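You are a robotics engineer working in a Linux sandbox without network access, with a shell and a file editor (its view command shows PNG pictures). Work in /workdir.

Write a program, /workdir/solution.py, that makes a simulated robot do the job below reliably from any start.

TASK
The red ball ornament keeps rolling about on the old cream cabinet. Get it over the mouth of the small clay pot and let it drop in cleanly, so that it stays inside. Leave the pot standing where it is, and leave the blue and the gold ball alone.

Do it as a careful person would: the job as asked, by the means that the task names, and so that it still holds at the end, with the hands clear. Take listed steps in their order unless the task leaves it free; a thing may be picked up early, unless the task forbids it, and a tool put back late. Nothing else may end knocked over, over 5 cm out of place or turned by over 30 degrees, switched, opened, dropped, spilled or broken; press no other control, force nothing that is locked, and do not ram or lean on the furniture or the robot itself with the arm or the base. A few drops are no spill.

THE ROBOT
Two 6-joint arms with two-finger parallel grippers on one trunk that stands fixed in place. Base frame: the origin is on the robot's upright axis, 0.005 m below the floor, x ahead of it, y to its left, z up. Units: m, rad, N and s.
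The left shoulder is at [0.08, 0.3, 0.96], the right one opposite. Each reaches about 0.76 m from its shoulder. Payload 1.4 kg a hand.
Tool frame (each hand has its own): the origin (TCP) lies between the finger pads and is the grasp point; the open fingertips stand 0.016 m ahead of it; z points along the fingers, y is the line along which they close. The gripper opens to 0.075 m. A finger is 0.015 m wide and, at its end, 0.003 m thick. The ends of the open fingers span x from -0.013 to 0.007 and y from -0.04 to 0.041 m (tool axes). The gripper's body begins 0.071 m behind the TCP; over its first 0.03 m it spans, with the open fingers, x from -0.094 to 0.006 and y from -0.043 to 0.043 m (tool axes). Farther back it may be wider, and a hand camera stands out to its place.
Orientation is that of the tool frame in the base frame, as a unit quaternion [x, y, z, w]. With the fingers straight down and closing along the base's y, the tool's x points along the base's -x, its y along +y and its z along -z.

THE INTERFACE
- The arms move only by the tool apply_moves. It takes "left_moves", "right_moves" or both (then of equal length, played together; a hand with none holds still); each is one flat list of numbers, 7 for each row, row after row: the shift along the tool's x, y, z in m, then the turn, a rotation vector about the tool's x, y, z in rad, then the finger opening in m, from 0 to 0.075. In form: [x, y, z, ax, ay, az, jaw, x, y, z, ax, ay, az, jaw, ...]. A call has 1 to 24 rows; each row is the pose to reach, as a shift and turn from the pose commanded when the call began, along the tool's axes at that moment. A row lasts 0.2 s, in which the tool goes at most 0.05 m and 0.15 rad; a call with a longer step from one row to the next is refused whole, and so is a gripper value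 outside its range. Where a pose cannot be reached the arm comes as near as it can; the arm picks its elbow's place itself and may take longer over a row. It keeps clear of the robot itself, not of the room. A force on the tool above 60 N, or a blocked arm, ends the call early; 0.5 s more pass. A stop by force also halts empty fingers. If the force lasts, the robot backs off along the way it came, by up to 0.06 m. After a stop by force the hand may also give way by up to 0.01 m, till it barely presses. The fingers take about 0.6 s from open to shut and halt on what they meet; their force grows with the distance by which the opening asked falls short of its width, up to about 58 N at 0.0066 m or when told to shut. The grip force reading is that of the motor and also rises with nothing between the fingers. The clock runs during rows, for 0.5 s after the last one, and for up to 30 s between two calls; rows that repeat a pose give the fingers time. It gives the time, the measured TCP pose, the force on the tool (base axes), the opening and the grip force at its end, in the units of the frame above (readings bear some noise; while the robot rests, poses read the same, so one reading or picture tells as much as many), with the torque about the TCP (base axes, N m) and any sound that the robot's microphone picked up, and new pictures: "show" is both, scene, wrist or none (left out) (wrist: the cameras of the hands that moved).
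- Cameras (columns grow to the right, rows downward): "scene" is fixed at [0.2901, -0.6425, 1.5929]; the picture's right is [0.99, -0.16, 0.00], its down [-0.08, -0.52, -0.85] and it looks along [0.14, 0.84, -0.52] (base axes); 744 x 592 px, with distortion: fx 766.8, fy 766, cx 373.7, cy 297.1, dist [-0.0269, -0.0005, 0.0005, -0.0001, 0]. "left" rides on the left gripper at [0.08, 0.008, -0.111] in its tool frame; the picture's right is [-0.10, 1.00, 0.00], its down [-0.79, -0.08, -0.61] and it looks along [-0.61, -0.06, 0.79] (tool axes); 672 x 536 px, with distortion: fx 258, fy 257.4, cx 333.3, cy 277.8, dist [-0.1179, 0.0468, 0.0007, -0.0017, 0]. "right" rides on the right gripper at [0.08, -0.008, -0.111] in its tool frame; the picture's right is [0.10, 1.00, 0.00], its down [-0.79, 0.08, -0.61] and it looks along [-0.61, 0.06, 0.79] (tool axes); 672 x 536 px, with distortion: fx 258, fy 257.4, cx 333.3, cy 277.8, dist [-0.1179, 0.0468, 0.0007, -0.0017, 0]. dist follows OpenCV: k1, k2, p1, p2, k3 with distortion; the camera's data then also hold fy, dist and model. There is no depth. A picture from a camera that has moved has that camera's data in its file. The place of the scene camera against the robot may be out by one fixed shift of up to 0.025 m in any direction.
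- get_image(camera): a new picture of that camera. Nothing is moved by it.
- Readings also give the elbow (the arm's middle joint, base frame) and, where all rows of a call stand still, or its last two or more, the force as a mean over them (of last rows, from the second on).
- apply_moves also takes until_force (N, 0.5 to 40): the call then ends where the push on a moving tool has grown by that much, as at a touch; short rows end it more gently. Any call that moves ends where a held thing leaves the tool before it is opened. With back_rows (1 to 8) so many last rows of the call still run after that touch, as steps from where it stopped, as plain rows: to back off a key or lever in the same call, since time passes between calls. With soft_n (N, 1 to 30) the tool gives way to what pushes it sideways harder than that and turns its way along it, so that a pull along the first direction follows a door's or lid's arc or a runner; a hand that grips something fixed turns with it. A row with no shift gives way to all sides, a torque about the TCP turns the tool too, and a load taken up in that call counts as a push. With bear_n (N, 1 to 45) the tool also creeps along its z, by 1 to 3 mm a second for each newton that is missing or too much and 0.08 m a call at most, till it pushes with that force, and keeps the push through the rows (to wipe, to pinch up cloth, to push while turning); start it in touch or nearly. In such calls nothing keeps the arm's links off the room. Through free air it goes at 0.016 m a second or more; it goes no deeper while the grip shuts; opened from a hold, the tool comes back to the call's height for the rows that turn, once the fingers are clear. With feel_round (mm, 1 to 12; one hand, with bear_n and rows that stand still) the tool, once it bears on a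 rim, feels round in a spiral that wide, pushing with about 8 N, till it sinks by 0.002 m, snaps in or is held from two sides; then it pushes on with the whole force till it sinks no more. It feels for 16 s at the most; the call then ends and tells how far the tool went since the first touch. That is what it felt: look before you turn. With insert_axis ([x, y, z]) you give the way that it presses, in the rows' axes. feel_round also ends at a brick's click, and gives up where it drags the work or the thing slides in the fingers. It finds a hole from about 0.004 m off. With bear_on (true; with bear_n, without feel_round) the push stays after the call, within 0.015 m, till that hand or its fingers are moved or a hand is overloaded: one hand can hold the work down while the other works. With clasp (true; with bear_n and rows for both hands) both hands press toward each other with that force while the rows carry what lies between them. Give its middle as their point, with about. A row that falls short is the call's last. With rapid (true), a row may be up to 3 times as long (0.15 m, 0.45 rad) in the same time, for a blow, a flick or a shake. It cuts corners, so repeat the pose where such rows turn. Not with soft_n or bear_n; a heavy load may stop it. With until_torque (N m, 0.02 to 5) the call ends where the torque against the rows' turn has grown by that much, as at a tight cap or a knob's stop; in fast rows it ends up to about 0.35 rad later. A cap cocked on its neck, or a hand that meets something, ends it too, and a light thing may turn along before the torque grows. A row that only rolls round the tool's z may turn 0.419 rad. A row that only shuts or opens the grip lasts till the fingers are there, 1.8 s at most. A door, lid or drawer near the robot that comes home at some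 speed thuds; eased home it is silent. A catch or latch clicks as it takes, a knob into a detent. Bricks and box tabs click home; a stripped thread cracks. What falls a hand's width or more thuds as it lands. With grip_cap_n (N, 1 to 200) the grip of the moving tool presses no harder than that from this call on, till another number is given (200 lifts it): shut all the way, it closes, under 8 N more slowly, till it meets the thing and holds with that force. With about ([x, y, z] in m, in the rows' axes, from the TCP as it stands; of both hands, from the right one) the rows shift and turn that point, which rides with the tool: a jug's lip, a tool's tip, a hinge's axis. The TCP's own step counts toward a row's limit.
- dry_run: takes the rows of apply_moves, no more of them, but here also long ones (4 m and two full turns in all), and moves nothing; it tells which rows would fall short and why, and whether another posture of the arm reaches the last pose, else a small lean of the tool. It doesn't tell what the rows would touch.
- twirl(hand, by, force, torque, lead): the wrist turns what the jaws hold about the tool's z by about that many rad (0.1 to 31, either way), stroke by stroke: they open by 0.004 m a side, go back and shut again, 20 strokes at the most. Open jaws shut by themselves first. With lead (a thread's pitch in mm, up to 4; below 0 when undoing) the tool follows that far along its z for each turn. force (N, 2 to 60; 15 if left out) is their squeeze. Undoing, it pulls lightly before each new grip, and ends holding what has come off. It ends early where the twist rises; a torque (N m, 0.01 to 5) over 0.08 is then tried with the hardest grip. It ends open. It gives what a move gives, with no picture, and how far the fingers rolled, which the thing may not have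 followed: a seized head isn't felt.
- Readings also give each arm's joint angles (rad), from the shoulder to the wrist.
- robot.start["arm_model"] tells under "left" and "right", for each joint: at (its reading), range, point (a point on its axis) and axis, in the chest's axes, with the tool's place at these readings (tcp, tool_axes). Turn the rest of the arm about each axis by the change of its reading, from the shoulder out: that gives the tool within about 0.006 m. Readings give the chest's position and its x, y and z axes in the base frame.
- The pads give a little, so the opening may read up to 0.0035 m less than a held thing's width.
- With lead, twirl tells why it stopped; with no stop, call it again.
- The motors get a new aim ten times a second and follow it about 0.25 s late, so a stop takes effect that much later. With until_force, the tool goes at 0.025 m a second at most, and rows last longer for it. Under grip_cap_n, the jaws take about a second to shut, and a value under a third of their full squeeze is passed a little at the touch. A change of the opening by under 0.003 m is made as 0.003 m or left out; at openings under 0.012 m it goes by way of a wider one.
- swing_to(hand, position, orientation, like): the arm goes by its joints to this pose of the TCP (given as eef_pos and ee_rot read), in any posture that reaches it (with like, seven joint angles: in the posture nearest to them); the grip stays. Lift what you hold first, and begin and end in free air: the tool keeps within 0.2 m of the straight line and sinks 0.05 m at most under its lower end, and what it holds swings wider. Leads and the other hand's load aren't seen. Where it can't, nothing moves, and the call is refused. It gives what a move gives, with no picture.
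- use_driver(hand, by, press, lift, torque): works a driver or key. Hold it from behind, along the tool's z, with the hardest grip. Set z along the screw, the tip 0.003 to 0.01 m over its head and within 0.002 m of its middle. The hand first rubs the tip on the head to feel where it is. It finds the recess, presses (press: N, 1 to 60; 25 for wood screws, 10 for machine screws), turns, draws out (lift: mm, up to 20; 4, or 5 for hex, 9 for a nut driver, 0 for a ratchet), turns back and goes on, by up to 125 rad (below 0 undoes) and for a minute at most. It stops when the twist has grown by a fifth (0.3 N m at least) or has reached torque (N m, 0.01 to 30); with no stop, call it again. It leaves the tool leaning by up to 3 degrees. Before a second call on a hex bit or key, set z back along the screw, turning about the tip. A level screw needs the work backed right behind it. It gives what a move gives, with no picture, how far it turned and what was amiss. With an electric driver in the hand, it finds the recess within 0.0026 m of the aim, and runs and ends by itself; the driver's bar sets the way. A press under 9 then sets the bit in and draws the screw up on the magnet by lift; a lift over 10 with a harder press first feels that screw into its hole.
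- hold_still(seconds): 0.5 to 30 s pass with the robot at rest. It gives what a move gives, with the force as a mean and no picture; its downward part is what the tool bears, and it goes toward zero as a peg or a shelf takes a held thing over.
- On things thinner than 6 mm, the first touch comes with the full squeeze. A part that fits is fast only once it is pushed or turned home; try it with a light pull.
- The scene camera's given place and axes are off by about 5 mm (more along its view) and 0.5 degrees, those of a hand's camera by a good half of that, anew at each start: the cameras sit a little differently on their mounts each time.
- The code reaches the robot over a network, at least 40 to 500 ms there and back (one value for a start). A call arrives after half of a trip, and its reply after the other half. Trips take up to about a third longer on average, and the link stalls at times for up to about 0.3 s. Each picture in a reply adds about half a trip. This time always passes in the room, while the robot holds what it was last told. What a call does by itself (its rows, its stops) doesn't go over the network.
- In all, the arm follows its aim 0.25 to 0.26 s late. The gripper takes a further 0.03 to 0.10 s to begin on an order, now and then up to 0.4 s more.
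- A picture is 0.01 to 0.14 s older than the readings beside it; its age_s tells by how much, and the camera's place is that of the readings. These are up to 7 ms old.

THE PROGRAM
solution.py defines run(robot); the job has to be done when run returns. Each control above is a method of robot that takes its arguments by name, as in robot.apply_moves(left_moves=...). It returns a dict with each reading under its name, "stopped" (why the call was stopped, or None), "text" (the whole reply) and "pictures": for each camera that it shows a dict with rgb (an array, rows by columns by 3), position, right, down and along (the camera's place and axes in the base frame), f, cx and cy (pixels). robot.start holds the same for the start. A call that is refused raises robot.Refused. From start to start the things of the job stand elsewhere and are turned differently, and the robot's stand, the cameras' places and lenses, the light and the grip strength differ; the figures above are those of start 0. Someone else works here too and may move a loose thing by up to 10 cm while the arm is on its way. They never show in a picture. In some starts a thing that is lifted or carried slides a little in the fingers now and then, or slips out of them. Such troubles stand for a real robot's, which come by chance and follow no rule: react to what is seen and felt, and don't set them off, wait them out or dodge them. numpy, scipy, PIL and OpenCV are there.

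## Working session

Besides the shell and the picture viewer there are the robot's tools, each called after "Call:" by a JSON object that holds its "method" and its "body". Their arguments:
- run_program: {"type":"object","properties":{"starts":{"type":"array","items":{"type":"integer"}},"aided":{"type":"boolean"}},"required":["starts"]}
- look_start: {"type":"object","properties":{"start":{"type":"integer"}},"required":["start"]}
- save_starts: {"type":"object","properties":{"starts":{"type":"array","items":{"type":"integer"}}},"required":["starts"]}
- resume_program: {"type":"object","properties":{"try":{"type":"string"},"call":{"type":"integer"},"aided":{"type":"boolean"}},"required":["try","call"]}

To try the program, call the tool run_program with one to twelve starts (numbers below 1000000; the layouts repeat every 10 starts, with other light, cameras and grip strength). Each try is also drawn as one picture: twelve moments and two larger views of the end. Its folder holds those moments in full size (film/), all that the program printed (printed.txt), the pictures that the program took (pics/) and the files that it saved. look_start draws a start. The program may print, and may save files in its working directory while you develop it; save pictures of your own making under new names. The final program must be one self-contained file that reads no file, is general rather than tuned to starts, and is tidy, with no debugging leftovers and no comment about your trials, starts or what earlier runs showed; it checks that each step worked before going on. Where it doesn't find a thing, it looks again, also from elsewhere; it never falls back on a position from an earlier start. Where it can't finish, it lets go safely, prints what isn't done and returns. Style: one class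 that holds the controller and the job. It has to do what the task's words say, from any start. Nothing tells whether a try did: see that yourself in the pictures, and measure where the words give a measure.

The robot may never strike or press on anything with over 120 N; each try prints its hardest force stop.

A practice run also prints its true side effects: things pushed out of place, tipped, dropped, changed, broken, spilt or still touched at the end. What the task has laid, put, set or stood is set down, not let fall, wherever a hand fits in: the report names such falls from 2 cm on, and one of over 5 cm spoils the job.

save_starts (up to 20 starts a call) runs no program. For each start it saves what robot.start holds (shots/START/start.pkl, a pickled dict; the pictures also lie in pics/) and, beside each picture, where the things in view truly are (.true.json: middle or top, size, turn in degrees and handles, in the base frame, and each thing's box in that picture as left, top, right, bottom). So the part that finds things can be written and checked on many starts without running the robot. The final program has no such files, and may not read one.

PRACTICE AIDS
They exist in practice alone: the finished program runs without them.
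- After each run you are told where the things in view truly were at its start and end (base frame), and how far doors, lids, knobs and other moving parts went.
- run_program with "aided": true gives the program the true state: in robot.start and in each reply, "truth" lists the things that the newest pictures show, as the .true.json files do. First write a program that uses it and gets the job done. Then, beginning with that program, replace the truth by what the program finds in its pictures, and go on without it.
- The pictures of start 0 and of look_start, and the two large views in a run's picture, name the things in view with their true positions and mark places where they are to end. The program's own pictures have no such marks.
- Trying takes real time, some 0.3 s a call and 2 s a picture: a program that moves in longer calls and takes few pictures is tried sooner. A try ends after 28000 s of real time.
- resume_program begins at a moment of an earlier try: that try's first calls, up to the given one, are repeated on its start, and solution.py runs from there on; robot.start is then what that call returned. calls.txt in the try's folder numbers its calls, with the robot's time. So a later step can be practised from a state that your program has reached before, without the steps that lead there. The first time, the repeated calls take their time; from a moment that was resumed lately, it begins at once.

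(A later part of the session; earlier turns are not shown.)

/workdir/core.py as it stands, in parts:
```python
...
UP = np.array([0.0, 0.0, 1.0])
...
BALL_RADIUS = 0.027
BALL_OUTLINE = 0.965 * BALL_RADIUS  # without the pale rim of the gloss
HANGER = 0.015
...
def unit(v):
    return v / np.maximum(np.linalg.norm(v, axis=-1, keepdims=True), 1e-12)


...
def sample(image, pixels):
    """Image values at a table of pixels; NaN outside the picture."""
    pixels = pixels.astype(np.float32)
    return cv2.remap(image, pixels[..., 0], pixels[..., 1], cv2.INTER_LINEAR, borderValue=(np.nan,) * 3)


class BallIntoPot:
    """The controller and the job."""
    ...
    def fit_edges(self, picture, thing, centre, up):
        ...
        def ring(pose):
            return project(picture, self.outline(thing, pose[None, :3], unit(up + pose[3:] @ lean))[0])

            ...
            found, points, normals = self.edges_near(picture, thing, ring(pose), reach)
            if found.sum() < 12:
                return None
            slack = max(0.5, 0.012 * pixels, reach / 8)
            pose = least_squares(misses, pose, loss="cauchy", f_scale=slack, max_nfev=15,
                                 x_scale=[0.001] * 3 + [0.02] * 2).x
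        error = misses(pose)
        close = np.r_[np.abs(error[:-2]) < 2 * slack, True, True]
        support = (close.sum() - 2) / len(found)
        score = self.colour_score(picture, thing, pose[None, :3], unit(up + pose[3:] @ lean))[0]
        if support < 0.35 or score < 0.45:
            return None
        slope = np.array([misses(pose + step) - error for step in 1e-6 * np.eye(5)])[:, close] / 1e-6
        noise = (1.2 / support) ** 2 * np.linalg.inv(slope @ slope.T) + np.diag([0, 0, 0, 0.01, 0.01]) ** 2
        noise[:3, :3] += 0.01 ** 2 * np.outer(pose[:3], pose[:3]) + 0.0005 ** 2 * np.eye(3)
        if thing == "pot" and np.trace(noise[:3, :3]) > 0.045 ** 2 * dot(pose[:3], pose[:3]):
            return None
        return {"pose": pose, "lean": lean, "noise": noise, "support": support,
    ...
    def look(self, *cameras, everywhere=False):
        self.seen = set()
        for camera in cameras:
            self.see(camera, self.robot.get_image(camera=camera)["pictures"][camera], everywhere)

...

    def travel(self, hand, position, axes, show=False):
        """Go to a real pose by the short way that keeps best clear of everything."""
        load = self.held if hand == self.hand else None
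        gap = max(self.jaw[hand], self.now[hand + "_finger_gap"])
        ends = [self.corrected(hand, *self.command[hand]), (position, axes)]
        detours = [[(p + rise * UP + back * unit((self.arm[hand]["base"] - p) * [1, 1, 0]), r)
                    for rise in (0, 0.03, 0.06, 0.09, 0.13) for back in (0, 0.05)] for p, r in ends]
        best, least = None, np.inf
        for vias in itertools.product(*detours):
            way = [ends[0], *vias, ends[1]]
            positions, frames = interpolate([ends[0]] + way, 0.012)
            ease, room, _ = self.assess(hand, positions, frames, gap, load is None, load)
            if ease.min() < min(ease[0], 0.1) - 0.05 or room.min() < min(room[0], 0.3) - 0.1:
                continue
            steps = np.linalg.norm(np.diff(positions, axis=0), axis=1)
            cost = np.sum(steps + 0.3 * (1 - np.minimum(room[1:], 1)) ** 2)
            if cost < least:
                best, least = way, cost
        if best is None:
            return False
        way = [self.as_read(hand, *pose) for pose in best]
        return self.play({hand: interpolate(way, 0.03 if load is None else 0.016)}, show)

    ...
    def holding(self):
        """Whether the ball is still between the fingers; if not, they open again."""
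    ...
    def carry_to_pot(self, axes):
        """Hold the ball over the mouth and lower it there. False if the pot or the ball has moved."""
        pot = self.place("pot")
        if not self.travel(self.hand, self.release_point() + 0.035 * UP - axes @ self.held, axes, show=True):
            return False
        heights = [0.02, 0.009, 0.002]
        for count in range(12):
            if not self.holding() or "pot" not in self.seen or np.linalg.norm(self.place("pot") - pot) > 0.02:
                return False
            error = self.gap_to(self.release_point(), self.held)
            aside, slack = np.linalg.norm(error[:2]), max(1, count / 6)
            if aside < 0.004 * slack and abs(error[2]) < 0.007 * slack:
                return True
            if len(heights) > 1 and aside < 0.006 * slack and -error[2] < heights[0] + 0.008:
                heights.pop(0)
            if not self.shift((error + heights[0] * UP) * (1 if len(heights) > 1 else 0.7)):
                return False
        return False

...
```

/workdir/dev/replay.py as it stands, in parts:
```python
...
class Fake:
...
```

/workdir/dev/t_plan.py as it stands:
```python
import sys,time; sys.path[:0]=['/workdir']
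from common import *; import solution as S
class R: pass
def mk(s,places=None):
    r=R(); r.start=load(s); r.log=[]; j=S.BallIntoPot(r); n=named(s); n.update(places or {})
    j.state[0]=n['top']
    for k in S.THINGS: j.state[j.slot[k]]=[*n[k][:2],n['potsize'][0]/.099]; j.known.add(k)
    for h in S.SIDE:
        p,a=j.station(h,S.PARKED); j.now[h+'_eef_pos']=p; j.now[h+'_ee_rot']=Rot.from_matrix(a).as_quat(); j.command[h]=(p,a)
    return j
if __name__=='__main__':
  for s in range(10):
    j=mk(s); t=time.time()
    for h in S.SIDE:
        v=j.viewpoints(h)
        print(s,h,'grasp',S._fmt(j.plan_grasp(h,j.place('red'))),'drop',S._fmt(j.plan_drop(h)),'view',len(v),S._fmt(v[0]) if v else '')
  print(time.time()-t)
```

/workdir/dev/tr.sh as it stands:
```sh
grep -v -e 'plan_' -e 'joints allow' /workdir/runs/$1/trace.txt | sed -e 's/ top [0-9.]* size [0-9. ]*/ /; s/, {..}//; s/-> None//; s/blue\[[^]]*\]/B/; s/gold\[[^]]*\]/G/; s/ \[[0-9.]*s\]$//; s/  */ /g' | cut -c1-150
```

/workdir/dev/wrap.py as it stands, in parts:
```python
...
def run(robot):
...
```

```bash
cd /workdir && cat dev/feed.py; echo ------; cat dev/t_paths.py; echo ------; cat dev/events.py; echo -----; cat dev/edges.py
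```

```text
"""decision-free replay of logged runs with the present perception"""
import sys,glob; sys.path[:0]=['/workdir','/workdir/dev']
from cmp import *
def feed(run,cb=None,patch=None):
    f=Fake(run); s=int(run.split('start')[1]); n=named(s); j=S.BallIntoPot(f)
    if patch: patch(j)
    T={k:{'centre':n[k]} for k in S.THINGS}; T=true_things(f.start,T)
    j.see('scene',f.start['pictures']['scene'],True)
    for i,(name,kw,rep) in enumerate(f.log[1:],1):
        f.i=i; before={h:j.reading(h) for h in S.SIDE}; ev=None
        for h in S.SIDE:
            if h+'_moves' in kw:
                jaw=kw[h+'_moves'][-1]
                if jaw==0 and j.held is None: j.hand=h; cb and cb('close',j,T,rep); j.held=S.FULL_GRIP
                elif jaw>0 and h==j.hand and j.held is not None: cb and cb('open',j,T,rep); j.held=None
        j.now.update(rep); T=true_things(rep,T)
        for h,(o,fr) in before.items():
            if h+'_moves' in kw:
                p,a=j.reading(h); tr=np.linalg.norm(p-o)+.2*np.linalg.norm(S.turn_between(fr,a))
                j.loosen(j.slot[h],np.repeat([.012,.03],3)*np.sqrt(tr+.003))
        j.seen=set()
        for c,p in (rep.get('pictures') or {}).items(): j.see(c,p,name=='get_image'); cb and cb('see '+c,j,T,rep)
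    return j
if __name__=='__main__':
  E=[]; SUP={k:[] for k in S.THINGS}
  for run in sys.argv[1:]:
    run=run.split('/')[-1]; o=[]; sup=[]
    def patch(j):
        f0=j.find
        def find(cam,thing,*a):
            r=f0(cam,thing,*a)
            if thing=='red': sup.append('-' if r is None else str(min(9,int(10*r['support']))))
            if r: SUP[thing].append(r['support'])
            return r
        j.find=find
    def cb(ev,j,T,rep):
        if ev=='close': o.append(f"top {1000*(j.top-T['pot']['foot_top_z'][0]):5.1f} ball {2*S.BALL_RADIUS*j.size('red')/T['red']['size'][0]:.3f} pot {2*S.POT_RADIUS*j.size('pot')/T['pot']['size'][0]:.3f} gerr {np.round(1000*j.gap_to(j.place('red'),S.FULL_GRIP)@j.pose(j.hand)[1])}")
        if ev=='open':
            true=np.array(T['red']['centre'])-[0,0,.003]-[*T['pot']['centre'][:2],T['pot']['foot_top_z'][1]]
            p,a=j.pose(j.hand); e=1000*(p+a@j.held-j.place('pot')-true); E.append(e); o.append(f"held {np.round(1000*j.held)} err {np.round(e)}")
    feed(run,cb,patch); print(run,''.join(sup).ljust(22),' '.join(o))
  print('rms',np.sqrt(np.mean(np.square(E),0)).round(1),'mean',np.mean(E,0).round(1),{k:(len(v),np.percentile(v,[5,50]).round(2).tolist()) for k,v in SUP.items()})
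------
"""offline: is there a path for every leg, also after a thing was moved?"""
import sys; sys.path[:0]=['/workdir','/workdir/dev']
from t_plan import *
import collections
rng=np.random.default_rng(1); cnt=collections.Counter(); N=int(sys.argv[1])
def ideal(j):
    j.worst=9
    def play(paths,show=False,**o):
        for h,(p,a) in paths.items():
            e,r,_=j.assess(h,p,a,S.OPEN if j.held is None else .054,False,j.held); j.last=(e.min(),r.min())
            j.now[h+'_eef_pos']=p[-1]; j.now[h+'_ee_rot']=Rot.from_matrix(a[-1]).as_quat(); j.command[h]=(p[-1],a[-1])
        return True
    j.play=play
for s in range(10):
  n=named(s)
  r=R(); r.start=load(s); r.log=[]; j=S.BallIntoPot(r); j.state[0]=n['top']; ideal(j); j.raise_hands(); print(s,'raise ease %.2f'%j.last[0],np.round(r.start['left_eef_pos'],2),np.round(r.start['right_eef_pos'],2))
  for k in range(N):
    j=mk(s); ideal(j); thing=[None,'red','pot'][(k>0)*(1+k%2)]
    while thing:
        a=rng.uniform(0,6.283); d=rng.uniform(.05,.1); p=n[thing][:2]+d*np.array([np.cos(a),np.sin(a)]); rad=lambda t:.05 if t=='pot' else .027
        if not(any(np.linalg.norm(p-n[t][:2])<rad(t)+rad(thing)+.015 for t in S.THINGS if t!=thing) or(p[0]+rad(thing)>.7 and p[1]>0.0)): break
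    def leg(name,ok):
        cnt[name,bool(ok)]+=1
        if not ok: print('  ',s,thing,name,np.round(j.place('red')[:2],3),np.round(j.place('pot')[:2],3),j.hand)
        return ok
    def go():
        g=j.choose_grasp()
        return g and leg('park other',j.go_to_station(S.OTHER[j.hand],S.PARKED)) and leg('stand-off',j.travel(j.hand,j.place('red')-g.axes@g.point+S.STAND_OFF*g.out,g.axes)) and g
    for h in S.SIDE: leg('lookout',j.go_to_station(h,S.LOOKOUTS[0]))
    g=go()
    if thing: j.state[j.slot[thing][:2]]=p; g=go()
    if not g or g.point is S.EDGE_GRIP: continue
    j.shift(-.045*g.out); j.held=g.point; j.jaw[j.hand]=0; j.now[j.hand+'_finger_gap']=.052; d=j.plan_drop(j.hand)
    if not leg('carry',d.fits and j.travel(j.hand,j.release_point()+.035*S.UP-d.axes@j.held,d.axes)): continue
    j.held=None; j.jaw[j.hand]=S.OPEN; j.state[j.slot['red'][:2]]=j.place('pot')[:2]
    leg('view',any(j.travel(j.hand,*p) for p in j.viewpoints(j.hand)[:3])); leg('park',j.go_to_station(j.hand,S.PARKED))
print(cnt)
------
"""what truly happened in aided runs, from the logged truth"""
import sys,re; sys.path[:0]=['/workdir','/workdir/dev']
from cmp import *
for run in sys.argv[1:]:
    run=run.split('/')[-1]; log=Fake(run).log; n=named(int(run.split('start')[1]))
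    T=true_things(log[0][2],{k:{'centre':n[k]} for k in S.THINGS}); held=False; o=[]
    for i,(name,kw,rep) in enumerate(log[1:],1):
        jaw=[kw[k][-1] for k in kw if k.endswith('_moves')]; was=held
        if jaw: held=jaw[0]==0
        T2=true_things(rep,T); d={k:1000*(np.array(T2[k]['centre'])-T[k]['centre']) for k in T}
        if was and not held: o.append(f"#{i} rel{np.int32(1000*(np.array(T['red']['centre'])-[*T['pot']['centre'][:2],T['pot']['foot_top_z'][1]+.003])).tolist()}")
        for k in T:
            if np.linalg.norm(d[k][:2])>(3.5 if k=='red' else 1.2 if k=='pot' else 2.5) and (k!='red' or not was and np.linalg.norm(np.array(T2['red']['centre'][:2])-T2['pot']['centre'][:2])>.03): o.append(f"#{i} {k}{np.int32(d[k]).tolist()}")
        T=T2
        if rep.get('stopped') or 'out of reach' in rep['text']: o.append(f"#{i} STOP {rep.get('stopped')}")
        if 'heard' in rep: o.append(f"#{i} {rep['heard']}")
    tr=open(f'runs/{run}/trace.txt').read()
    H=np.array([list(map(float,m.split())) for m in re.findall(r'held \[([^]]*)\]',tr)])
    fails=re.findall(r'#(\d+) (\w+)\(.*-> False',tr)
    print(run,' '.join(o),'| held',*([np.int32(H[0]).tolist(),np.int32(H[-1]).tolist()] if len(H) else []),' '.join(f'{b}#{a}' for a,b in fails if b!='pick_up'))
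-----
import sys; sys.path[:0]=['/workdir','/workdir/dev']
from feed import *
thing0=sys.argv[1]; tiles=[]
for spec in sys.argv[2:]:
    run,idx=spec.split(':'); idx=list(map(int,idx.split(',')))
    e0=S.BallIntoPot.edges_near
    def patch(job):
        global j
        j=job; j.edges_near=en
    def en(picture,thing,ring,reach):
        r=e0(picture,thing,ring,reach)
        if thing==thing0 and j.robot.i in idx: last[j.robot.i]=(picture,ring,r)
        return r
    last={}; feed(run,None,patch)
    for i,(p,ring,(found,pts,nr)) in last.items():
        ok=ring[(np.abs(ring-300)<400).all(1)]; c=ok.mean(0); h=np.abs(ok-c).max()*1.3; k=190/h
        M=np.array([[-k,0,190+k*c[0]],[0,-k,190+k*c[1]]])
        a=cv2.warpAffine(p['rgb'][:,:,::-1].copy(),M,(380,380),flags=cv2.INTER_NEAREST)
        b=cv2.warpAffine(np.uint8(255*np.dstack([p['match'][thing0]]*3)),M,(380,380),flags=cv2.INTER_NEAREST)
        for im in(a,b):
            for u in ring: cv2.circle(im,tuple(np.int32(M@[*u,1])),2,(255,0,0),-1)
            for u in pts: cv2.circle(im,tuple(np.int32(M@[*u,1])),2,(0,255,0),-1)
        cv2.putText(a,f'{run} #{i}',(5,18),0,.6,(0,0,255),2); tiles.append(np.vstack([a,b]))
while len(tiles)%4: tiles.append(tiles[0]*0)
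cv2.imwrite('/workdir/pics/ov.png',np.vstack([np.hstack(tiles[i:i+4]) for i in range(0,len(tiles),4)]))
```

```bash
cd /workdir && cat dev/replay.py; echo -----; cat dev/cmp.py; echo ----; cat dev/t_plan.py; cp core.py dev/core_v1.py
```

```text
import sys; sys.path[:0]=['/workdir']
from common import *; import core as S
class End(Exception): pass
class Fake:
    class Refused(Exception): pass
    def __init__(s,run): s.log=pickle.load(open(f'/workdir/runs/{run}/log.pkl','rb')); s.start=s.log[0][2]; s.i=0
    def __getattr__(s,name):
        def call(**kw):
            s.i+=1
            if s.i>=len(s.log) or s.log[s.i][0]!=name: raise End
            return s.log[s.i][2]
        return call
if __name__=='__main__':
    j=S.BallIntoPot(Fake(sys.argv[1])); thing0=sys.argv[2]
    f0=j.find; c0=j.colour_score; sc=[]
    def cs(*a):
        r=c0(*a); sc.append(round(float(r.max()),2)); return r
    def find(cam,thing,*a):
        sc.clear(); r=f0(cam,thing,*a)
        if thing==thing0: print(j.robot.i,cam,sc,None if r is None else (round(r['support'],2),r['sure'],np.round(r['pose'][:3],4)), j.mount.get(cam))
        return r
    j.find=find; j.colour_score=cs
    try: j.run()
    except End: print('diverged at',j.robot.i)
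-----
import sys,glob; sys.path[:0]=['/workdir','/workdir/dev']
from replay import *
import io,contextlib
def true_things(rep,prev):
    out=dict(prev)
    tr=rep.get('truth') or []
    for t in tr:
        if 'pot' in t['name']: out['pot']=t
    for t in tr:
        if 'ball' in t['name']:
            d={k:np.linalg.norm(np.array(t['centre'][:2])-prev[k]['centre'][:2]) for k in('blue','gold')}
            k=min(d,key=d.get); out[k if d[k]<.02 else 'red']=t
    return out
if __name__=='__main__':
  for run in sys.argv[1:]:
    run=run.split('/')[-1]; s=int(run.split('start')[1]); n=named(s)
    j=S.BallIntoPot(Fake(run)); T={k:{'centre':n[k]} for k in S.THINGS}; hist=[]
    for _,_,rep in j.robot.log: T=true_things(rep,T); hist.append(T)
    sj=j.set_jaw; o=[]
    def set_jaw(opening,*a,**k):
        i=j.robot.i; T=hist[i]
        if opening==0:
            o.append(f"{j.hand} mount {np.round(1000*j.mount[j.hand],1)} top {1000*(j.top-T['pot']['foot_top_z'][0]):.1f} ballD {2000*S.BALL_RADIUS*j.size('red'):.1f}/{1000*T['red']['size'][0]:.0f} potD {2000*S.POT_RADIUS*j.size('pot'):.1f}/{1000*T['pot']['size'][0]:.0f} push {np.round(1000*(np.array(hist[min(i+1,len(hist)-1)]['red']['centre'])-T['red']['centre']))} gap {j.robot.log[min(i+1,len(hist)-1)][2].get(j.hand+'_finger_gap')}")
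        elif opening<.074: o.append(f"release {np.round(1000*(np.array(T['red']['centre'])-[*T['pot']['centre'][:2],T['pot']['foot_top_z'][1]]))}")
        return sj(opening,*a,**k)
    j.set_jaw=set_jaw
    try:
        with contextlib.redirect_stdout(io.StringIO()): j.run()
    except End: o.append(f'diverged {j.robot.i}')
    print(run,' '.join(o))
----
import sys,time; sys.path[:0]=['/workdir']
from common import *; import solution as S
class R: pass
def mk(s,places=None):
    r=R(); r.start=load(s); r.log=[]; j=S.BallIntoPot(r); n=named(s); n.update(places or {})
    j.state[0]=n['top']
    for k in S.THINGS: j.state[j.slot[k]]=[*n[k][:2],n['potsize'][0]/.099]; j.known.add(k)
    for h in S.SIDE:
        p,a=j.station(h,S.PARKED); j.now[h+'_eef_pos']=p; j.now[h+'_ee_rot']=Rot.from_matrix(a).as_quat(); j.command[h]=(p,a)
    return j
if __name__=='__main__':
  for s in range(10):
    j=mk(s); t=time.time()
    for h in S.SIDE:
        v=j.viewpoints(h)
        print(s,h,'grasp',S._fmt(j.plan_grasp(h,j.place('red'))),'drop',S._fmt(j.plan_drop(h)),'view',len(v),S._fmt(v[0]) if v else '')
  print(time.time()-t)
```

```bash
cd /workdir && nproc && time python dev/feed.py runs/011_* runs/009_*
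```

```text
2
011_start100 9988898888977778-      top -10.0 ball 0.974 pot 0.990 gerr [1. 1. 1.] held [-3.  0.  4.] err [-3.  2. -0.]
011_start101 99966677656766789997-  top   0.5 ball 0.968 pot 0.966 gerr [ 2. -0.  1.] held [-6. -1. -2.] err [-1. -0. -4.]
011_start102 6-978887787777765      top  -3.6 ball 0.961 pot 0.976 gerr [ 1. -2. -0.] held [-2.  1. -1.] err [-3.  2. -0.]
011_start103 999777666754676-       top   0.5 ball 0.985 pot 0.977 gerr [-1.  0.  2.] held [-3.  0.  1.] err [-3.  0. -0.]
011_start104 9998888677778774       top  -0.5 ball 0.972 pot 0.985 gerr [ 0. -1.  2.] held [-4.  0.  2.] err [-3. -0. -0.]
011_start105 889788876776676766767- top  -1.2 ball 0.971 pot 0.968 gerr [ 1. -1.  3.] held [-1.  0.  2.] err [ 1. -1. -2.]
011_start106 999768567888888-       top   6.9 ball 0.964 pot 0.976 gerr [ 4. -1.  2.] held [1. 0. 1.] err [-2.  2. -3.]
011_start107 89988886875777674      top  -4.0 ball 0.983 pot 0.994 gerr [ 0. -1.  2.] held [-3. -0.  1.] err [-4. -3.  1.]
011_start108 8996557877787787877-   top   0.9 ball 0.964 pot 0.979 gerr [ 0. -1.  2.] held [-5. -0.  1.] err [-3. -0.  2.]
011_start109 98867665667865656      top  -3.5 ball 0.971 pot 0.987 gerr [1. 2. 3.] held [-3. -0.  4.] err [-2. -1.  0.]
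011_start112 9-987777756767766668877995776788875 top  -3.4 ball 0.956 pot 0.969 gerr [ 1. -1. -1.] held [-2.  1.  0.] err [-6.  4.  4.] top  -4.5 ball 0.962 pot 0.973 gerr [-3. -1.  2.] held [-2.  0. -1.] err [-4.  3.  1.]
011_start122 9-988878877787667774   top  -6.8 ball 0.966 pot 0.987 gerr [-1. -2.  1.] held [-5.  0. -0.] err [-3.  1. -2.]
009_start1 89976656666657767-     top   1.2 ball 0.989 pot 0.984 gerr [-1.  1.  1.] held [ 0. -0.  5.] err [-5. -1.  0.]
009_start17 9999999888766565       top  -4.2 ball 0.976 pot 0.991 gerr [ 1.  0. -1.] held [-5.  0.  0.] err [-1. -0. -0.]
009_start2 9-96557775587777775    top  -2.5 ball 0.963 pot 0.974 gerr [ 0. -1.  1.] held [-6.  0. -1.] err [-5.  3.  1.]
009_start3 999999                 
009_start4 99988777678777         top   1.2 ball 0.972 pot 0.979 gerr [ 1. -1.  0.] held [-3.  0.  3.] err [-2.  0. -1.]
009_start5 8897887897775-773-3-   top   0.2 ball 0.966 pot 0.975 gerr [ 2. -1. -4.] held [ 0.  1. -4.] err [-3.  1. -2.]
009_start6 89987966767785-        top   6.9 ball 0.962 pot 0.982 gerr [ 0. -0. -0.] held [-5.  0. -0.] err [-2.  2. -3.]
009_start8 999778876778786676-    top   2.7 ball 0.974 pot 0.976 gerr [-1.  1. -1.] held [-3.  1.  1.] err [-3.  1.  0.]
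009_start9 998777777896544        top  -6.2 ball 0.979 pot 0.993 gerr [ 1. -0.  0.] held [-2. -1.  1.] err [-3. -2. -0.]
rms [3.3 1.8 1.8] mean [-2.9  0.5 -0.4] {'pot': (191, [0.46, 0.74]), 'blue': (150, [0.38, 0.75]), 'gold': (233, [0.5, 0.8]), 'red': (360, [0.55, 0.75])}
real	0m39.073s
user	0m38.848s
sys	0m0.290s
```

```bash
cd /workdir && python - <<'E'
s=open('core.py').read()
s=s.replace("BALL_OUTLINE = 0.965 *","BALL_OUTLINE = 0.975 *")
s=s.replace("""        support = (close.sum() - 2) / len(found)
""","""        cut_off = np.isnan(sample(picture["warm"], ring(pose)[None])).sum()
        support = (close.sum() - 2) / (len(found) - 0.6 * cut_off)
""")
s=s.replace("""        detours = [[(p + rise * UP + back * unit((self.arm[hand]["base"] - p) * [1, 1, 0]), r)
                    for rise in (0, 0.03, 0.06, 0.09, 0.13) for back in (0, 0.05)] for p, r in ends]
        best, least = None, np.inf
        for vias in itertools.product(*detours):
""","""        best, least = None, np.inf
        for vias in itertools.product(*(self.ways_out(hand, *end) for end in ends)):
""")
s=s.replace('''    def travel(self, hand, position, axes, show=False):
''','''    def ways_out(self, hand, position, axes):
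        """Poses above and behind a pose, by which the hand may leave it or come to it."""
        home = unit((self.arm[hand]["base"] - position) * [1, 1, 0])
        shifts = [rise * UP + back * home for rise in (0, 0.03, 0.06, 0.09, 0.13) for back in (0, 0.05)]
        shifts += [length * unit(rise * UP - axes[:, 2]) for length in (0.03, 0.06, 0.1) for rise in (0, 1)]
        return [(position + shift, axes) for shift in shifts]

    def travel(self, hand, position, axes, show=False):
''')
open('core.py','w').write(s)
E
cat core.py dev/wrap.py > solution.py; python dev/feed.py runs/011_* runs/009_* | cut -c1-150 | sed 's/top.*held/held/'
cat > dev/t_112.py <<'E'
import sys; sys.path[:0]=['/workdir','/workdir/dev']
from replay import *
import time
j=S.BallIntoPot(Fake(sys.argv[1])); t0=j.travel
def travel(*a,**k):
    t=time.process_time(); print('travel at',j.robot.i,end=' ')
    r=t0(*a,**k); print(r,round(time.process_time()-t,2)); return r
j.travel=travel
try: j.run()
except End: print('diverged',j.robot.i)
E
python dev/t_112.py 011_start112
```

```text
011_start100 9998898898977678-      held [-3.  0.  4.] err [-2.  1. -1.]
011_start101 99965677656766789997-  held [-6. -1. -1.] err [-1. -0. -4.]
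011_start102 6-988887787777776      held [-3.  1. -1.] err [-2.  1. -0.]
011_start103 999777666654666-       held [-3.  0.  1.] err [-3.  0. -0.]
011_start104 9998888777868775       held [-4.  0.  2.] err [-3. -0. -0.]
011_start105 889788876776666667777- held [-1.  0.  2.] err [ 1. -1. -2.]
011_start106 999778567788888-       held [1. 0. 1.] err [-1.  1. -3.]
011_start107 89988887875777675      held [-3. -0.  1.] err [-4. -3.  1.]
011_start108 8996558877787687877-   held [-5. -0.  1.] err [-3. -0.  2.]
011_start109 98876665677864547      held [-4. -0.  4.] err [-1. -1.  0.]
011_start112 9-987777755667766668877995676787785 held [-3.  0.  1.] err [-6.  4.  4.] top  -4.9 ball
011_start122 9-988888877787667776   held [-5.  0. -0.] err [-3.  1. -2.]
009_start1 89966657766667767-     held [ 1. -0.  5.] err [-5. -1.  0.]
009_start17 9999999888756666       held [-5.  0.  1.] err [ 0. -1. -1.]
009_start2 9-96556776587788776    held [-6.  0. -1.] err [-4.  3.  1.]
009_start3 999999                 
009_start4 89987877678776         held [-3.  0.  3.] err [-2.  0. -1.]
009_start5 8897887787775-773---   held [ 0.  1. -3.] err [-2.  1. -1.]
009_start6 89987966667785-        held [-5.  0. -0.] err [-2.  2. -3.]
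009_start8 999778776768677666-    held [-3.  0.  1.] err [-3.  1.  0.]
009_start9 998777777896645        held [-2. -1.  1.] err [-3. -2. -0.]
rms [3.  1.7 1.7] mean [-2.6  0.4 -0.4] {'pot': (194, [0.52, 0.76]), 'blue': (154, [0.4, 0.75]), 'gold': (233, [0.5, 0.8]), 'red': (359, [0.57, 0.75])
travel at 3 True 0.22
travel at 4 True 0.35
travel at 15 diverged 16
```

```bash
cd /workdir && python - <<'E'
s=open('core.py').read()
s=s.replace("""        for count in range(12):
            if not self.holding() or "pot" not in self.seen or""","""        for count in range(12):
            if "pot" not in self.seen:
                self.look(self.hand, "scene")
            if not self.holding() or "pot" not in self.seen or""")
open('core.py','w').write(s)
E
cat core.py dev/wrap.py > solution.py; python -c "import solution"; time python dev/t_paths.py 7 | grep -v raise
```

```text
   6 pot view [ 0.598 -0.212] [ 0.598 -0.212] left
Counter({('lookout', True): 140, ('park other', True): 130, ('stand-off', True): 130, ('carry', True): 70, ('park', True): 70, ('view', True): 69, ('view', False): 1})
real	3m3.563s
user	3m2.692s
sys	0m0.681s
```

Call:
{"method": "run_program", "body": {"starts": [200,201,202,203,204,205,206,207,208,209,212,215], "aided": true}}

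```text
start 200: the program ran to its end; ended at 57 s after 22 calls; force stops 0; side effects: none; picture: runs/012_start200/film.png
truly, at the start (base frame, m): ball ornament middle [0.455, 0.252, 0.935], turned 93.0 degrees; clay pot middle [0.577, 0.04, 0.952], turned -117.0 degrees; ball ornament middle [0.549, 0.376, 0.935], turned 179.0 degrees; old cabinet left drawer middle [0.567, 0.232, 0.761], slid to 0.0 (shut 0.0, open 0.38); old cabinet right drawer middle [0.56, -0.147, 0.761], slid to 0.0 (shut 0.0, open 0.38); ball ornament middle [0.718, -0.195, 0.935], turned 179.0 degrees
truly, at the end (base frame, m): ball ornament middle [0.578, 0.044, 0.938], turned 69.0 degrees; clay pot middle [0.577, 0.04, 0.952], turned -117.0 degrees; ball ornament middle [0.549, 0.376, 0.935], turned 179.0 degrees; old cabinet left drawer middle [0.567, 0.232, 0.761], slid to 0.0 (shut 0.0, open 0.38); old cabinet right drawer middle [0.56, -0.147, 0.761], slid to 0.0 (shut 0.0, open 0.38)
truly, parts that move: old cabinet left drawer slides from 0 (shut) to 380 (open) mm: 0 at the start, 0 to 0 on the way, 0 at the end; old cabinet right drawer slides from 0 (shut) to 380 (open) mm: 0 at the start, 0 to 0 on the way, 0 at the end
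Done: the red ball lies in the clay pot.

start 201: the program ran to its end; ended at 55 s after 30 calls; force stops 0; side effects: none; picture: runs/012_start201/film.png
truly, at the start (base frame, m): ball ornament middle [0.653, -0.117, 0.931], turned 30.0 degrees; clay pot middle [0.568, -0.289, 0.947], turned 134.0 degrees; old cabinet right drawer middle [0.561, -0.171, 0.756], slid to 0.0 (shut 0.0, open 0.38); old cabinet left drawer middle [0.578, 0.208, 0.756], slid to 0.0 (shut 0.0, open 0.38); ball ornament middle [0.549, 0.007, 0.931], turned 177.0 degrees; ball ornament middle [0.719, -0.224, 0.931], turned 177.0 degrees
truly, at the end (base frame, m): ball ornament middle [0.571, -0.292, 0.933], turned 164.0 degrees; clay pot middle [0.568, -0.289, 0.947], turned 134.0 degrees; old cabinet right drawer middle [0.561, -0.171, 0.756], slid to 0.0 (shut 0.0, open 0.38); old cabinet left drawer middle [0.578, 0.208, 0.756], slid to 0.0 (shut 0.0, open 0.38); ball ornament middle [0.549, 0.007, 0.931], turned 177.0 degrees; ball ornament middle [0.719, -0.224, 0.931], turned 177.0 degrees
truly, parts that move: old cabinet right drawer slides from 0 (shut) to 380 (open) mm: 0 at the start, 0 to 0 on the way, 0 at the end; old cabinet left drawer slides from 0 (shut) to 380 (open) mm: 0 at the start, 0 to 0 on the way, 0 at the end
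Done: the red ball lies in the clay pot.

start 202: the program ran to its end; ended at 61 s after 27 calls; force stops 0; side effects: none; picture: runs/012_start202/film.png
truly, at the start (base frame, m): ball ornament middle [0.611, 0.13, 0.926], turned -45.0 degrees; clay pot middle [0.495, 0.127, 0.943], turned 10.0 degrees; ball ornament middle [0.535, 0.378, 0.926], turned 179.0 degrees; old cabinet left drawer middle [0.553, 0.21, 0.752], slid to 0.0 (shut 0.0, open 0.38); old cabinet right drawer middle [0.546, -0.169, 0.752], slid to 0.0 (shut 0.0, open 0.38); ball ornament middle [0.705, -0.217, 0.926], turned 179.0 degrees
truly, at the end (base frame, m): ball ornament middle [0.493, 0.128, 0.93], turned 19.0 degrees; clay pot middle [0.493, 0.128, 0.943], turned 10.0 degrees; ball ornament middle [0.535, 0.378, 0.926], turned 179.0 degrees; old cabinet left drawer middle [0.553, 0.21, 0.752], slid to 0.0 (shut 0.0, open 0.38); old cabinet right drawer middle [0.546, -0.169, 0.752], slid to 0.0 (shut 0.0, open 0.38); ball ornament middle [0.705, -0.217, 0.926], turned 179.0 degrees
truly, parts that move: old cabinet left drawer slides from 0 (shut) to 380 (open) mm: 0 at the start, 0 to 0 on the way, 0 at the end; old cabinet right drawer slides from 0 (shut) to 380 (open) mm: 0 at the start, 0 to 0 on the way, 0 at the end
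Done: the red ball lies in the clay pot.

start 203: the program ran to its end; ended at 49 s after 20 calls; force stops 0; side effects: none; picture: runs/012_start203/film.png
truly, at the start (base frame, m): ball ornament middle [0.649, -0.072, 0.936], turned 34.0 degrees; clay pot middle [0.623, -0.303, 0.951], turned -91.0 degrees; old cabinet left drawer middle [0.552, 0.234, 0.763], slid to 0.0 (shut 0.0, open 0.38); old cabinet right drawer middle [0.572, -0.145, 0.763], slid to 0.0 (shut 0.0, open 0.38); ball ornament middle [0.543, 0.027, 0.936], turned -177.0 degrees; ball ornament middle [0.734, -0.182, 0.936], turned -177.0 degrees
truly, at the end (base frame, m): ball ornament middle [0.623, -0.299, 0.939], turned 2.0 degrees; clay pot middle [0.623, -0.303, 0.951], turned -91.0 degrees; old cabinet left drawer middle [0.552, 0.234, 0.763], slid to 0.0 (shut 0.0, open 0.38); ball ornament middle [0.543, 0.027, 0.936], turned -177.0 degrees; old cabinet right drawer middle [0.572, -0.145, 0.763], slid to 0.0 (shut 0.0, open 0.38)
truly, parts that move: old cabinet left drawer slides from 0 (shut) to 380 (open) mm: 0 at the start, 0 to 0 on the way, 0 at the end; old cabinet right drawer slides from 0 (shut) to 380 (open) mm: 0 at the start, 0 to 0 on the way, 0 at the end
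Done: the red ball lies in the clay pot.

start 204: the program ran to its end; ended at 50 s after 23 calls; force stops 0; side effects: none; picture: runs/012_start204/film.png
truly, at the start (base frame, m): ball ornament middle [0.521, -0.157, 0.923], turned -24.0 degrees; clay pot middle [0.632, -0.221, 0.939], turned -80.0 degrees; old cabinet left drawer middle [0.627, 0.187, 0.749], slid to 0.0 (shut 0.0, open 0.38); old cabinet right drawer middle [0.608, -0.192, 0.749], slid to 0.0 (shut 0.0, open 0.38); ball ornament middle [0.596, -0.033, 0.923], turned 177.0 degrees
truly, at the end (base frame, m): ball ornament middle [0.63, -0.222, 0.926], turned -39.0 degrees; clay pot middle [0.632, -0.221, 0.939], turned -80.0 degrees; old cabinet right drawer middle [0.608, -0.192, 0.749], slid to 0.0 (shut 0.0, open 0.38); old cabinet left drawer middle [0.627, 0.187, 0.749], slid to 0.0 (shut 0.0, open 0.38); ball ornament middle [0.596, -0.033, 0.923], turned 177.0 degrees
truly, parts that move: old cabinet left drawer slides from 0 (shut) to 380 (open) mm: 0 at the start, 0 to 0 on the way, 0 at the end; old cabinet right drawer slides from 0 (shut) to 380 (open) mm: 0 at the start, 0 to 0 on the way, 0 at the end
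Done: the red ball lies in the clay pot.

start 205: the program ran to its end; ended at 113 s after 48 calls; force stops 0; side effects: none; picture: runs/012_start205/film.png
truly, at the start (base frame, m): ball ornament middle [0.503, 0.183, 0.932], turned -175.0 degrees; clay pot middle [0.684, -0.004, 0.948], turned 138.0 degrees; ball ornament middle [0.517, 0.272, 0.932], turned -173.0 degrees; old cabinet left drawer middle [0.601, 0.307, 0.759], slid to 0.0 (shut 0.0, open 0.38); old cabinet right drawer middle [0.644, -0.07, 0.759], slid to 0.0 (shut 0.0, open 0.38)
truly, at the end (base frame, m): ball ornament middle [0.687, -0.001, 0.936], turned 177.0 degrees; clay pot middle [0.684, -0.004, 0.948], turned 138.0 degrees; ball ornament middle [0.517, 0.272, 0.932], turned -173.0 degrees; old cabinet left drawer middle [0.601, 0.307, 0.759], slid to 0.0 (shut 0.0, open 0.38)
truly, parts that move: old cabinet left drawer slides from 0 (shut) to 380 (open) mm: 0 at the start, 0 to 0 on the way, 0 at the end; old cabinet right drawer slides from 0 (shut) to 380 (open) mm: 0 at the start, 0 to 0 on the way, 0 at the end
Done: the red ball lies in the clay pot.

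start 206: the program ran to its end; ended at 92 s after 47 calls; force stops 0; side effects: none; picture: runs/012_start206/film.png
truly, at the start (base frame, m): ball ornament middle [0.643, 0.045, 0.94], turned -69.0 degrees; clay pot middle [0.543, -0.152, 0.957], turned -58.0 degrees; old cabinet left drawer middle [0.6, 0.279, 0.766], slid to 0.0 (shut 0.0, open 0.38); ball ornament middle [0.596, 0.145, 0.94], turned -173.0 degrees; old cabinet right drawer middle [0.646, -0.098, 0.766], slid to 0.0 (shut 0.0, open 0.38); ball ornament middle [0.809, -0.123, 0.94], turned -173.0 degrees
truly, at the end (base frame, m): ball ornament middle [0.536, -0.152, 0.944], turned -94.0 degrees; clay pot middle [0.543, -0.152, 0.957], turned -58.0 degrees; ball ornament middle [0.596, 0.145, 0.94], turned -173.0 degrees; old cabinet left drawer middle [0.6, 0.279, 0.766], slid to 0.0 (shut 0.0, open 0.38)
truly, parts that move: old cabinet left drawer slides from 0 (shut) to 380 (open) mm: 0 at the start, 0 to 0 on the way, 0 at the end; old cabinet right drawer slides from 0 (shut) to 380 (open) mm: 0 at the start, 0 to 0 on the way, 0 at the end
Done: the red ball lies in the clay pot.

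start 207: the program ran to its end; ended at 49 s after 21 calls; force stops 0; side effects: none; picture: runs/012_start207/film.png
truly, at the start (base frame, m): ball ornament middle [0.516, 0.046, 0.921], turned 136.0 degrees; clay pot middle [0.498, -0.096, 0.936], turned -26.0 degrees; old cabinet right drawer middle [0.538, -0.149, 0.747], slid to 0.0 (shut 0.0, open 0.38); old cabinet left drawer middle [0.58, 0.228, 0.747], slid to 0.0 (shut 0.0, open 0.38); ball ornament middle [0.618, 0.199, 0.921], turned 174.0 degrees; ball ornament middle [0.691, -0.212, 0.921], turned 174.0 degrees
truly, at the end (base frame, m): ball ornament middle [0.497, -0.095, 0.922], turned 97.0 degrees; clay pot middle [0.498, -0.096, 0.936], turned -26.0 degrees; old cabinet right drawer middle [0.538, -0.149, 0.747], slid to 0.0 (shut 0.0, open 0.38); ball ornament middle [0.618, 0.199, 0.921], turned 174.0 degrees; old cabinet left drawer middle [0.58, 0.228, 0.747], slid to 0.0 (shut 0.0, open 0.38); ball ornament middle [0.691, -0.212, 0.921], turned 174.0 degrees
truly, parts that move: old cabinet right drawer slides from 0 (shut) to 380 (open) mm: 0 at the start, 0 to 0 on the way, 0 at the end; old cabinet left drawer slides from 0 (shut) to 380 (open) mm: 0 at the start, 0 to 0 on the way, 0 at the end
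Done: the red ball lies in the clay pot.

start 208: the program ran to its end; ended at 52 s after 21 calls; force stops 0; side effects: none; picture: runs/012_start208/film.png
truly, at the start (base frame, m): ball ornament middle [0.585, -0.051, 0.927], turned -60.0 degrees; clay pot middle [0.512, -0.257, 0.943], turned -130.0 degrees; old cabinet left drawer middle [0.65, 0.21, 0.753], slid to 0.0 (shut 0.0, open 0.38); ball ornament middle [0.62, 0.099, 0.927], turned 175.0 degrees; old cabinet right drawer middle [0.617, -0.168, 0.753], slid to 0.0 (shut 0.0, open 0.38)
truly, at the end (base frame, m): ball ornament middle [0.512, -0.256, 0.93], turned -113.0 degrees; clay pot middle [0.512, -0.257, 0.943], turned -130.0 degrees; ball ornament middle [0.62, 0.099, 0.927], turned 175.0 degrees; old cabinet right drawer middle [0.617, -0.168, 0.753], slid to 0.0 (shut 0.0, open 0.38); old cabinet left drawer middle [0.65, 0.21, 0.753], slid to 0.0 (shut 0.0, open 0.38)
truly, parts that move: old cabinet left drawer slides from 0 (shut) to 380 (open) mm: 0 at the start, 0 to 0 on the way, 0 at the end; old cabinet right drawer slides from 0 (shut) to 380 (open) mm: 0 at the start, 0 to 0 on the way, 0 at the end
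Done: the red ball lies in the clay pot.

start 209: the program ran to its end; ended at 41 s after 22 calls; force stops 0; side effects: none; picture: runs/012_start209/film.png
truly, at the start (base frame, m): ball ornament middle [0.423, -0.06, 0.932], turned 73.0 degrees; clay pot middle [0.437, -0.207, 0.947], turned -90.0 degrees; ball ornament middle [0.552, 0.158, 0.932], turned 177.0 degrees; old cabinet left drawer middle [0.578, 0.242, 0.759], slid to 0.0 (shut 0.0, open 0.38); old cabinet right drawer middle [0.555, -0.137, 0.759], slid to 0.0 (shut 0.0, open 0.38); ball ornament middle [0.712, -0.192, 0.932], turned 177.0 degrees
truly, at the end (base frame, m): ball ornament middle [0.437, -0.206, 0.935], turned 54.0 degrees; clay pot middle [0.436, -0.207, 0.947], turned -90.0 degrees; ball ornament middle [0.552, 0.158, 0.932], turned 177.0 degrees; old cabinet left drawer middle [0.578, 0.242, 0.759], slid to 0.0 (shut 0.0, open 0.38); old cabinet right drawer middle [0.555, -0.137, 0.759], slid to 0.0 (shut 0.0, open 0.38)
truly, parts that move: old cabinet left drawer slides from 0 (shut) to 380 (open) mm: 0 at the start, 0 to 0 on the way, 0 at the end; old cabinet right drawer slides from 0 (shut) to 380 (open) mm: 0 at the start, 0 to 0 on the way, 0 at the end
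Done: the red ball lies in the clay pot.

start 212: the program ran to its end; ended at 50 s after 28 calls; force stops 0; side effects: none; picture: runs/012_start212/film.png
truly, at the start (base frame, m): ball ornament middle [0.611, 0.13, 0.926], turned -45.0 degrees; clay pot middle [0.495, 0.127, 0.943], turned 10.0 degrees; ball ornament middle [0.535, 0.378, 0.926], turned 179.0 degrees; old cabinet left drawer middle [0.553, 0.21, 0.752], slid to 0.0 (shut 0.0, open 0.38); old cabinet right drawer middle [0.546, -0.169, 0.752], slid to 0.0 (shut 0.0, open 0.38); ball ornament middle [0.705, -0.217, 0.926], turned 179.0 degrees
truly, at the end (base frame, m): ball ornament middle [0.492, 0.125, 0.93], turned 23.0 degrees; clay pot middle [0.495, 0.127, 0.943], turned 10.0 degrees; ball ornament middle [0.535, 0.378, 0.926], turned 179.0 degrees; old cabinet left drawer middle [0.553, 0.21, 0.752], slid to 0.0 (shut 0.0, open 0.38); old cabinet right drawer middle [0.546, -0.169, 0.752], slid to 0.0 (shut 0.0, open 0.38); ball ornament middle [0.705, -0.217, 0.926], turned 179.0 degrees
truly, parts that move: old cabinet left drawer slides from 0 (shut) to 380 (open) mm: 0 at the start, 0 to 0 on the way, 0 at the end; old cabinet right drawer slides from 0 (shut) to 380 (open) mm: 0 at the start, 0 to 0 on the way, 0 at the end
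Done: the red ball lies in the clay pot.

start 215: the program ran to its end; ended at 54 s after 27 calls; force stops 0; side effects: none; picture: runs/012_start215/film.png
truly, at the start (base frame, m): ball ornament middle [0.503, 0.183, 0.932], turned -175.0 degrees; clay pot middle [0.684, -0.004, 0.948], turned 138.0 degrees; ball ornament middle [0.517, 0.272, 0.932], turned -173.0 degrees; old cabinet left drawer middle [0.601, 0.307, 0.759], slid to 0.0 (shut 0.0, open 0.38); old cabinet right drawer middle [0.644, -0.07, 0.759], slid to 0.0 (shut 0.0, open 0.38)
truly, at the end (base frame, m): ball ornament middle [0.684, -0.002, 0.936], turned 106.0 degrees; clay pot middle [0.683, -0.003, 0.948], turned 138.0 degrees; ball ornament middle [0.517, 0.272, 0.932], turned -173.0 degrees; old cabinet left drawer middle [0.601, 0.307, 0.759], slid to 0.0 (shut 0.0, open 0.38)
truly, parts that move: old cabinet left drawer slides from 0 (shut) to 380 (open) mm: 0 at the start, 0 to 0 on the way, 0 at the end; old cabinet right drawer slides from 0 (shut) to 380 (open) mm: 0 at the start, 0 to 0 on the way, 0 at the end
Done: the red ball lies in the clay pot.
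```

```bash
cd /workdir && python dev/events.py runs/012_* | cut -c1-330; sh dev/tr.sh 012_start205 | tail -n +14 | cut -c1-135; echo; sh dev/tr.sh 012_start206 | grep -v ' see(' | cut -c1-130
```

```text
012_start200 #18 rel[3, -1, 20] | held [-3, 0, 4] [-2, 0, 3] 
012_start201 #26 rel[2, 1, 31] | held [-4, 0, 3] [-9, 0, -5] 
012_start202 #16 pot[-1, 1, 0] #23 rel[1, -1, 27] | held [-4, 0, 3] [-5, 0, -2] 
012_start203 #16 rel[3, -2, 27] #16 thud | held [0, 0, 1] [1, 0, 2] 
012_start204 #19 rel[3, 0, 21] | held [-5, 0, 3] [-4, 0, 2] 
012_start205 #5 red[104, -11, -6] #6 red[-7, 0, -1] #22 rel[-39, 100, -67] #43 rel[5, -3, 26] | held [-5, 0, 3] [-2, 0, 1] deliver#17
012_start206 #43 rel[2, -5, 22] | held [-4, 0, 3] [-1, 0, 0] carry_to_pot#21 carry_to_pot#31
012_start207 #17 rel[0, -2, 20] | held [-3, 0, 2] [-3, 0, 2] 
012_start208 #17 rel[2, 0, 25] | held [-3, 0, 1] [-4, 0, 3] 
012_start209 #18 rel[4, 2, 26] | held [-3, 0, 0] [-3, 0, 0] 
012_start212 #5 red[35, -42, 0] #18 red[4, 1, 1] #24 rel[4, -1, 23] | held [5, 0, 1] [6, 0, 0] 
012_start215 #5 red[72, -19, 0] #22 rel[2, 0, 18] #22 pot[-1, 1, 0] | held [-5, 0, 1] [-4, 0, 0] 
 20.3 #9 travel(left, [0.5713, 0.1796, 1.013], <head -13 tilt 31 side 0>) -> True
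 22.7 #10 see(left) pot[0.688, -0.006] red[0.6, 0.172] gerr [ 17.4 -4.8 -51.9]
 24.6 #11 see(left) pot[0.688, -0.006] red[0.599, 0.172] gerr [ 11.7 -3.6 -40.3]
 26.8 #12 see(left) red[0.599, 0.172] gerr [ 5.3 -2. -27.7]
 28.9 #13 see(left) red[0.598, 0.171] gerr [ 2.2 -1.2 -6.8]
 30.8 #14 see(left) red[0.598, 0.171] gerr [ 0.8 -1.1 -6.2]
 32.5 #15 see(left) red[0.598, 0.17] gerr [ 0.5 -1. -3. ]
 32.5 #15 close_in((0.012, True, [-0.004, 0.0, 0.003], <head -13 tilt 31 side 0>, [-0.2942, 0.0694, 0.9532])) -> True
 36.2 #16 see(left) pot[0.782, -0.139] red[0.598, 0.168] held [-5.5 -0.3 3.1] derr [ 183.2 -308.4 86.6] gap 0.0485
 38.8 #17 see(left) red[0.598, 0.168] held [-4.7 -0.3 2.7] derr [ 195.9 -311.7 64. ] gap 0.0485
 38.8 #17 pick_up((0.012, True, [-0.004, 0.0, 0.003], <head -13 tilt 31 side 0>, [-0.2942, 0.0694, 0.9532])) -> True
 38.8 #17 deliver() -> False
 42.4 #18 see(left) red[0.598, 0.168] held [-4.9 -0.5 2.7] derr [ 160.1 -236.5 54.9] gap 0.0485
 42.4 #18 travel(left, [0.6172, 0.0975, 0.9643], <head -16 tilt 50 side 0>) -> True
 44.6 #19 see(left) red[0.598, 0.168] held [-4.8 -0.3 3.3] derr [ 152.6 -234.3 65.5] gap 0.0484
 46.8 #20 see(left) red[0.598, 0.168] held [-5.2 -0.3 3.4] derr [ 145.9 -231.4 81.4] gap 0.0484
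 48.5 #21 see(left) red[0.598, 0.168] held [-5.1 -0.3 3.4] derr [ 142.7 -230.3 82.8] gap 0.0484
 55.6 #24 set_down() 
 55.6 #25 see(left, True) pot[0.682, -0.008] red[0.646, 0.089] gerr [ 38.3 -10.7 -63.4]
 55.6 #27 see(left, True) pot[0.682, -0.008] red[0.646, 0.089] gerr [ 38.2 -10.7 -63.4]
 55.6 #27 ball_at_rest(left) -> True
 55.6 #27 choose_grasp() -> (0.057, True, [-0.004, 0.0, 0.003], <head -15 tilt 49 side 0>, [-0.404, 0.1085, 0.9083])
 61.5 #28 see(left) pot[0.682, -0.009] red[0.645, 0.088] gerr [ 33.9 -11.2 -81.2]
 61.5 #28 travel(left, [0.6066, 0.0994, 1.0059], <head -15 tilt 49 side 0>) -> True
 63.8 #29 see(left) pot[0.681, -0.009] red[0.645, 0.088] gerr [ 27.5 -7.7 -51.5]
 66.0 #30 see(left) pot[0.682, -0.009] red[0.645, 0.088] gerr [ 15. -3.4 -39.4]
 68.1 #31 see(left) red[0.646, 0.088] gerr [ 8.9 -1.2 -24.4]
 70.3 #32 see(left) red[0.645, 0.09] gerr [ 2.3 1.2 -8.8]
 72.0 #33 see(left) red[0.645, 0.091] gerr [ 1.9 1.3 -5.1]
 73.8 #34 see(left) red[0.646, 0.09] gerr [ 2.4 0.8 -3.3]
 75.5 #35 see(left) red[0.647, 0.091] gerr [ 3. 0.2 -2. ]
 77.3 #36 see(left) red[0.648, 0.09] gerr [ 3.9 -0.4 3.7]
 79.0 #37 see(left) red[0.647, 0.09] gerr [-0.5 0. -0.9]
 79.0 #37 close_in((0.057, True, [-0.004, 0.0, 0.003], <head -15 tilt 49 side 0>, [-0.404, 0.1085, 0.9083])) -> True
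 83.1 #38 see(left) red[0.647, 0.09] held [-2.7 -0.3 1. ] derr [ 36.3 -99.5 84.5] gap 0.0488
 85.6 #39 see(left) pot[0.683, -0.008] red[0.647, 0.09] held [-3. -0.5 1.7] derr [ 50.8 -102. 60.9] gap 0.0488
 85.6 #39 pick_up((0.057, True, [-0.004, 0.0, 0.003], <head -15 tilt 49 side 0>, [-0.404, 0.1085, 0.9083])) -> True
 90.1 #40 see(left) pot[0.683, -0.008] red[0.647, 0.09] held [-2. -0.1 1.5] derr [ -5. -6.2 -32.5] gap 0.0482
 90.1 #40 travel(left, [0.6812, -0.0062, 1.048], <head -26 tilt 70 side 0>) -> True
 92.0 #41 see(left) pot[0.684, -0.008] red[0.648, 0.091] held [-2.3 -0.1 1.8] derr [ 0.5 -0.3 -7. ] gap 0.0482
 93.9 #42 see(left) pot[0.684, -0.008] red[0.648, 0.091] held [-2.2 -0. 1.7] derr [ 0.9 -0.7 -6.9] gap 0.0482
 93.9 #42 carry_to_pot(<head -26 tilt 70 side 0>) -> True
 99.5 #45 deliver() -> True
 104.7 #46 see(left) pot[0.684, -0.01] G gerr [ 6.7 169.3 -167.7]
104.7 #46 travel(left, [0.6337, -0.0711, 1.1146], <head -26 tilt 75 side 75>) -> True
104.7 #46 shows_ball_in_pot(left) -> True
104.7 #46 ball_in_pot() -> True
112.7 #48 travel(left, [0.27, 0.3, 0.9437], <head 0 tilt 0 side 0>) -> True

 4.4 #3 choose_grasp() -> (0.078, True, [-0.004, 0.0, 0.003], <head -10 tilt 49 side -1>, [-0.4381, 0.0783, 0.8955])
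 8.9 #4 travel(right, [0.27, -0.3, 0.9576], <head 0 tilt 0 side 0>) -> True
 12.7 #5 travel(left, [0.5992, 0.0529, 1.0191], <head -10 tilt 49 side -1>) -> True
 22.4 #11 close_in((0.078, True, [-0.004, 0.0, 0.003], <head -10 tilt 49 side -1>, [-0.4381, 0.0783, 0.8955])) -> True
 27.3 #13 pick_up((0.078, True, [-0.004, 0.0, 0.003], <head -10 tilt 49 side -1>, [-0.4381, 0.0783, 0.8955])) -> True
 32.3 #14 travel(left, [0.5417, -0.1487, 1.0639], <head -42 tilt 67 side 0>) -> True
 37.4 #21 carry_to_pot(<head -42 tilt 67 side 0>) -> False
 46.9 #25 travel(left, [0.36, 0.2, 1.1715], <head -20 tilt 38 side -0>) -> True
 46.9 #27 look_for_pot() -> True
 55.5 #29 travel(left, [0.5445, -0.1497, 1.0641], <head -42 tilt 68 side 0>) -> True
 55.5 #31 carry_to_pot(<head -42 tilt 68 side 0>) -> False
 64.8 #35 travel(left, [0.36, 0.2, 1.1721], <head -20 tilt 38 side -0>) -> True
 64.8 #37 look_for_pot() -> True
 73.1 #39 travel(left, [0.5416, -0.1474, 1.0633], <head -42 tilt 67 side 0>) -> True
 77.6 #42 carry_to_pot(<head -42 tilt 67 side 0>) -> True
 82.0 #45 deliver() -> True
 86.7 #46 travel(left, [0.5796, -0.1162, 1.1452], <head -58 tilt 75 side -75>) -> True
 86.7 #46 shows_ball_in_pot(left) -> True
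 86.7 #46 ball_in_pot() -> True
 92.2 #47 travel(left, [0.27, 0.3, 0.9573], <head 0 tilt 0 side 0>) -> True
```

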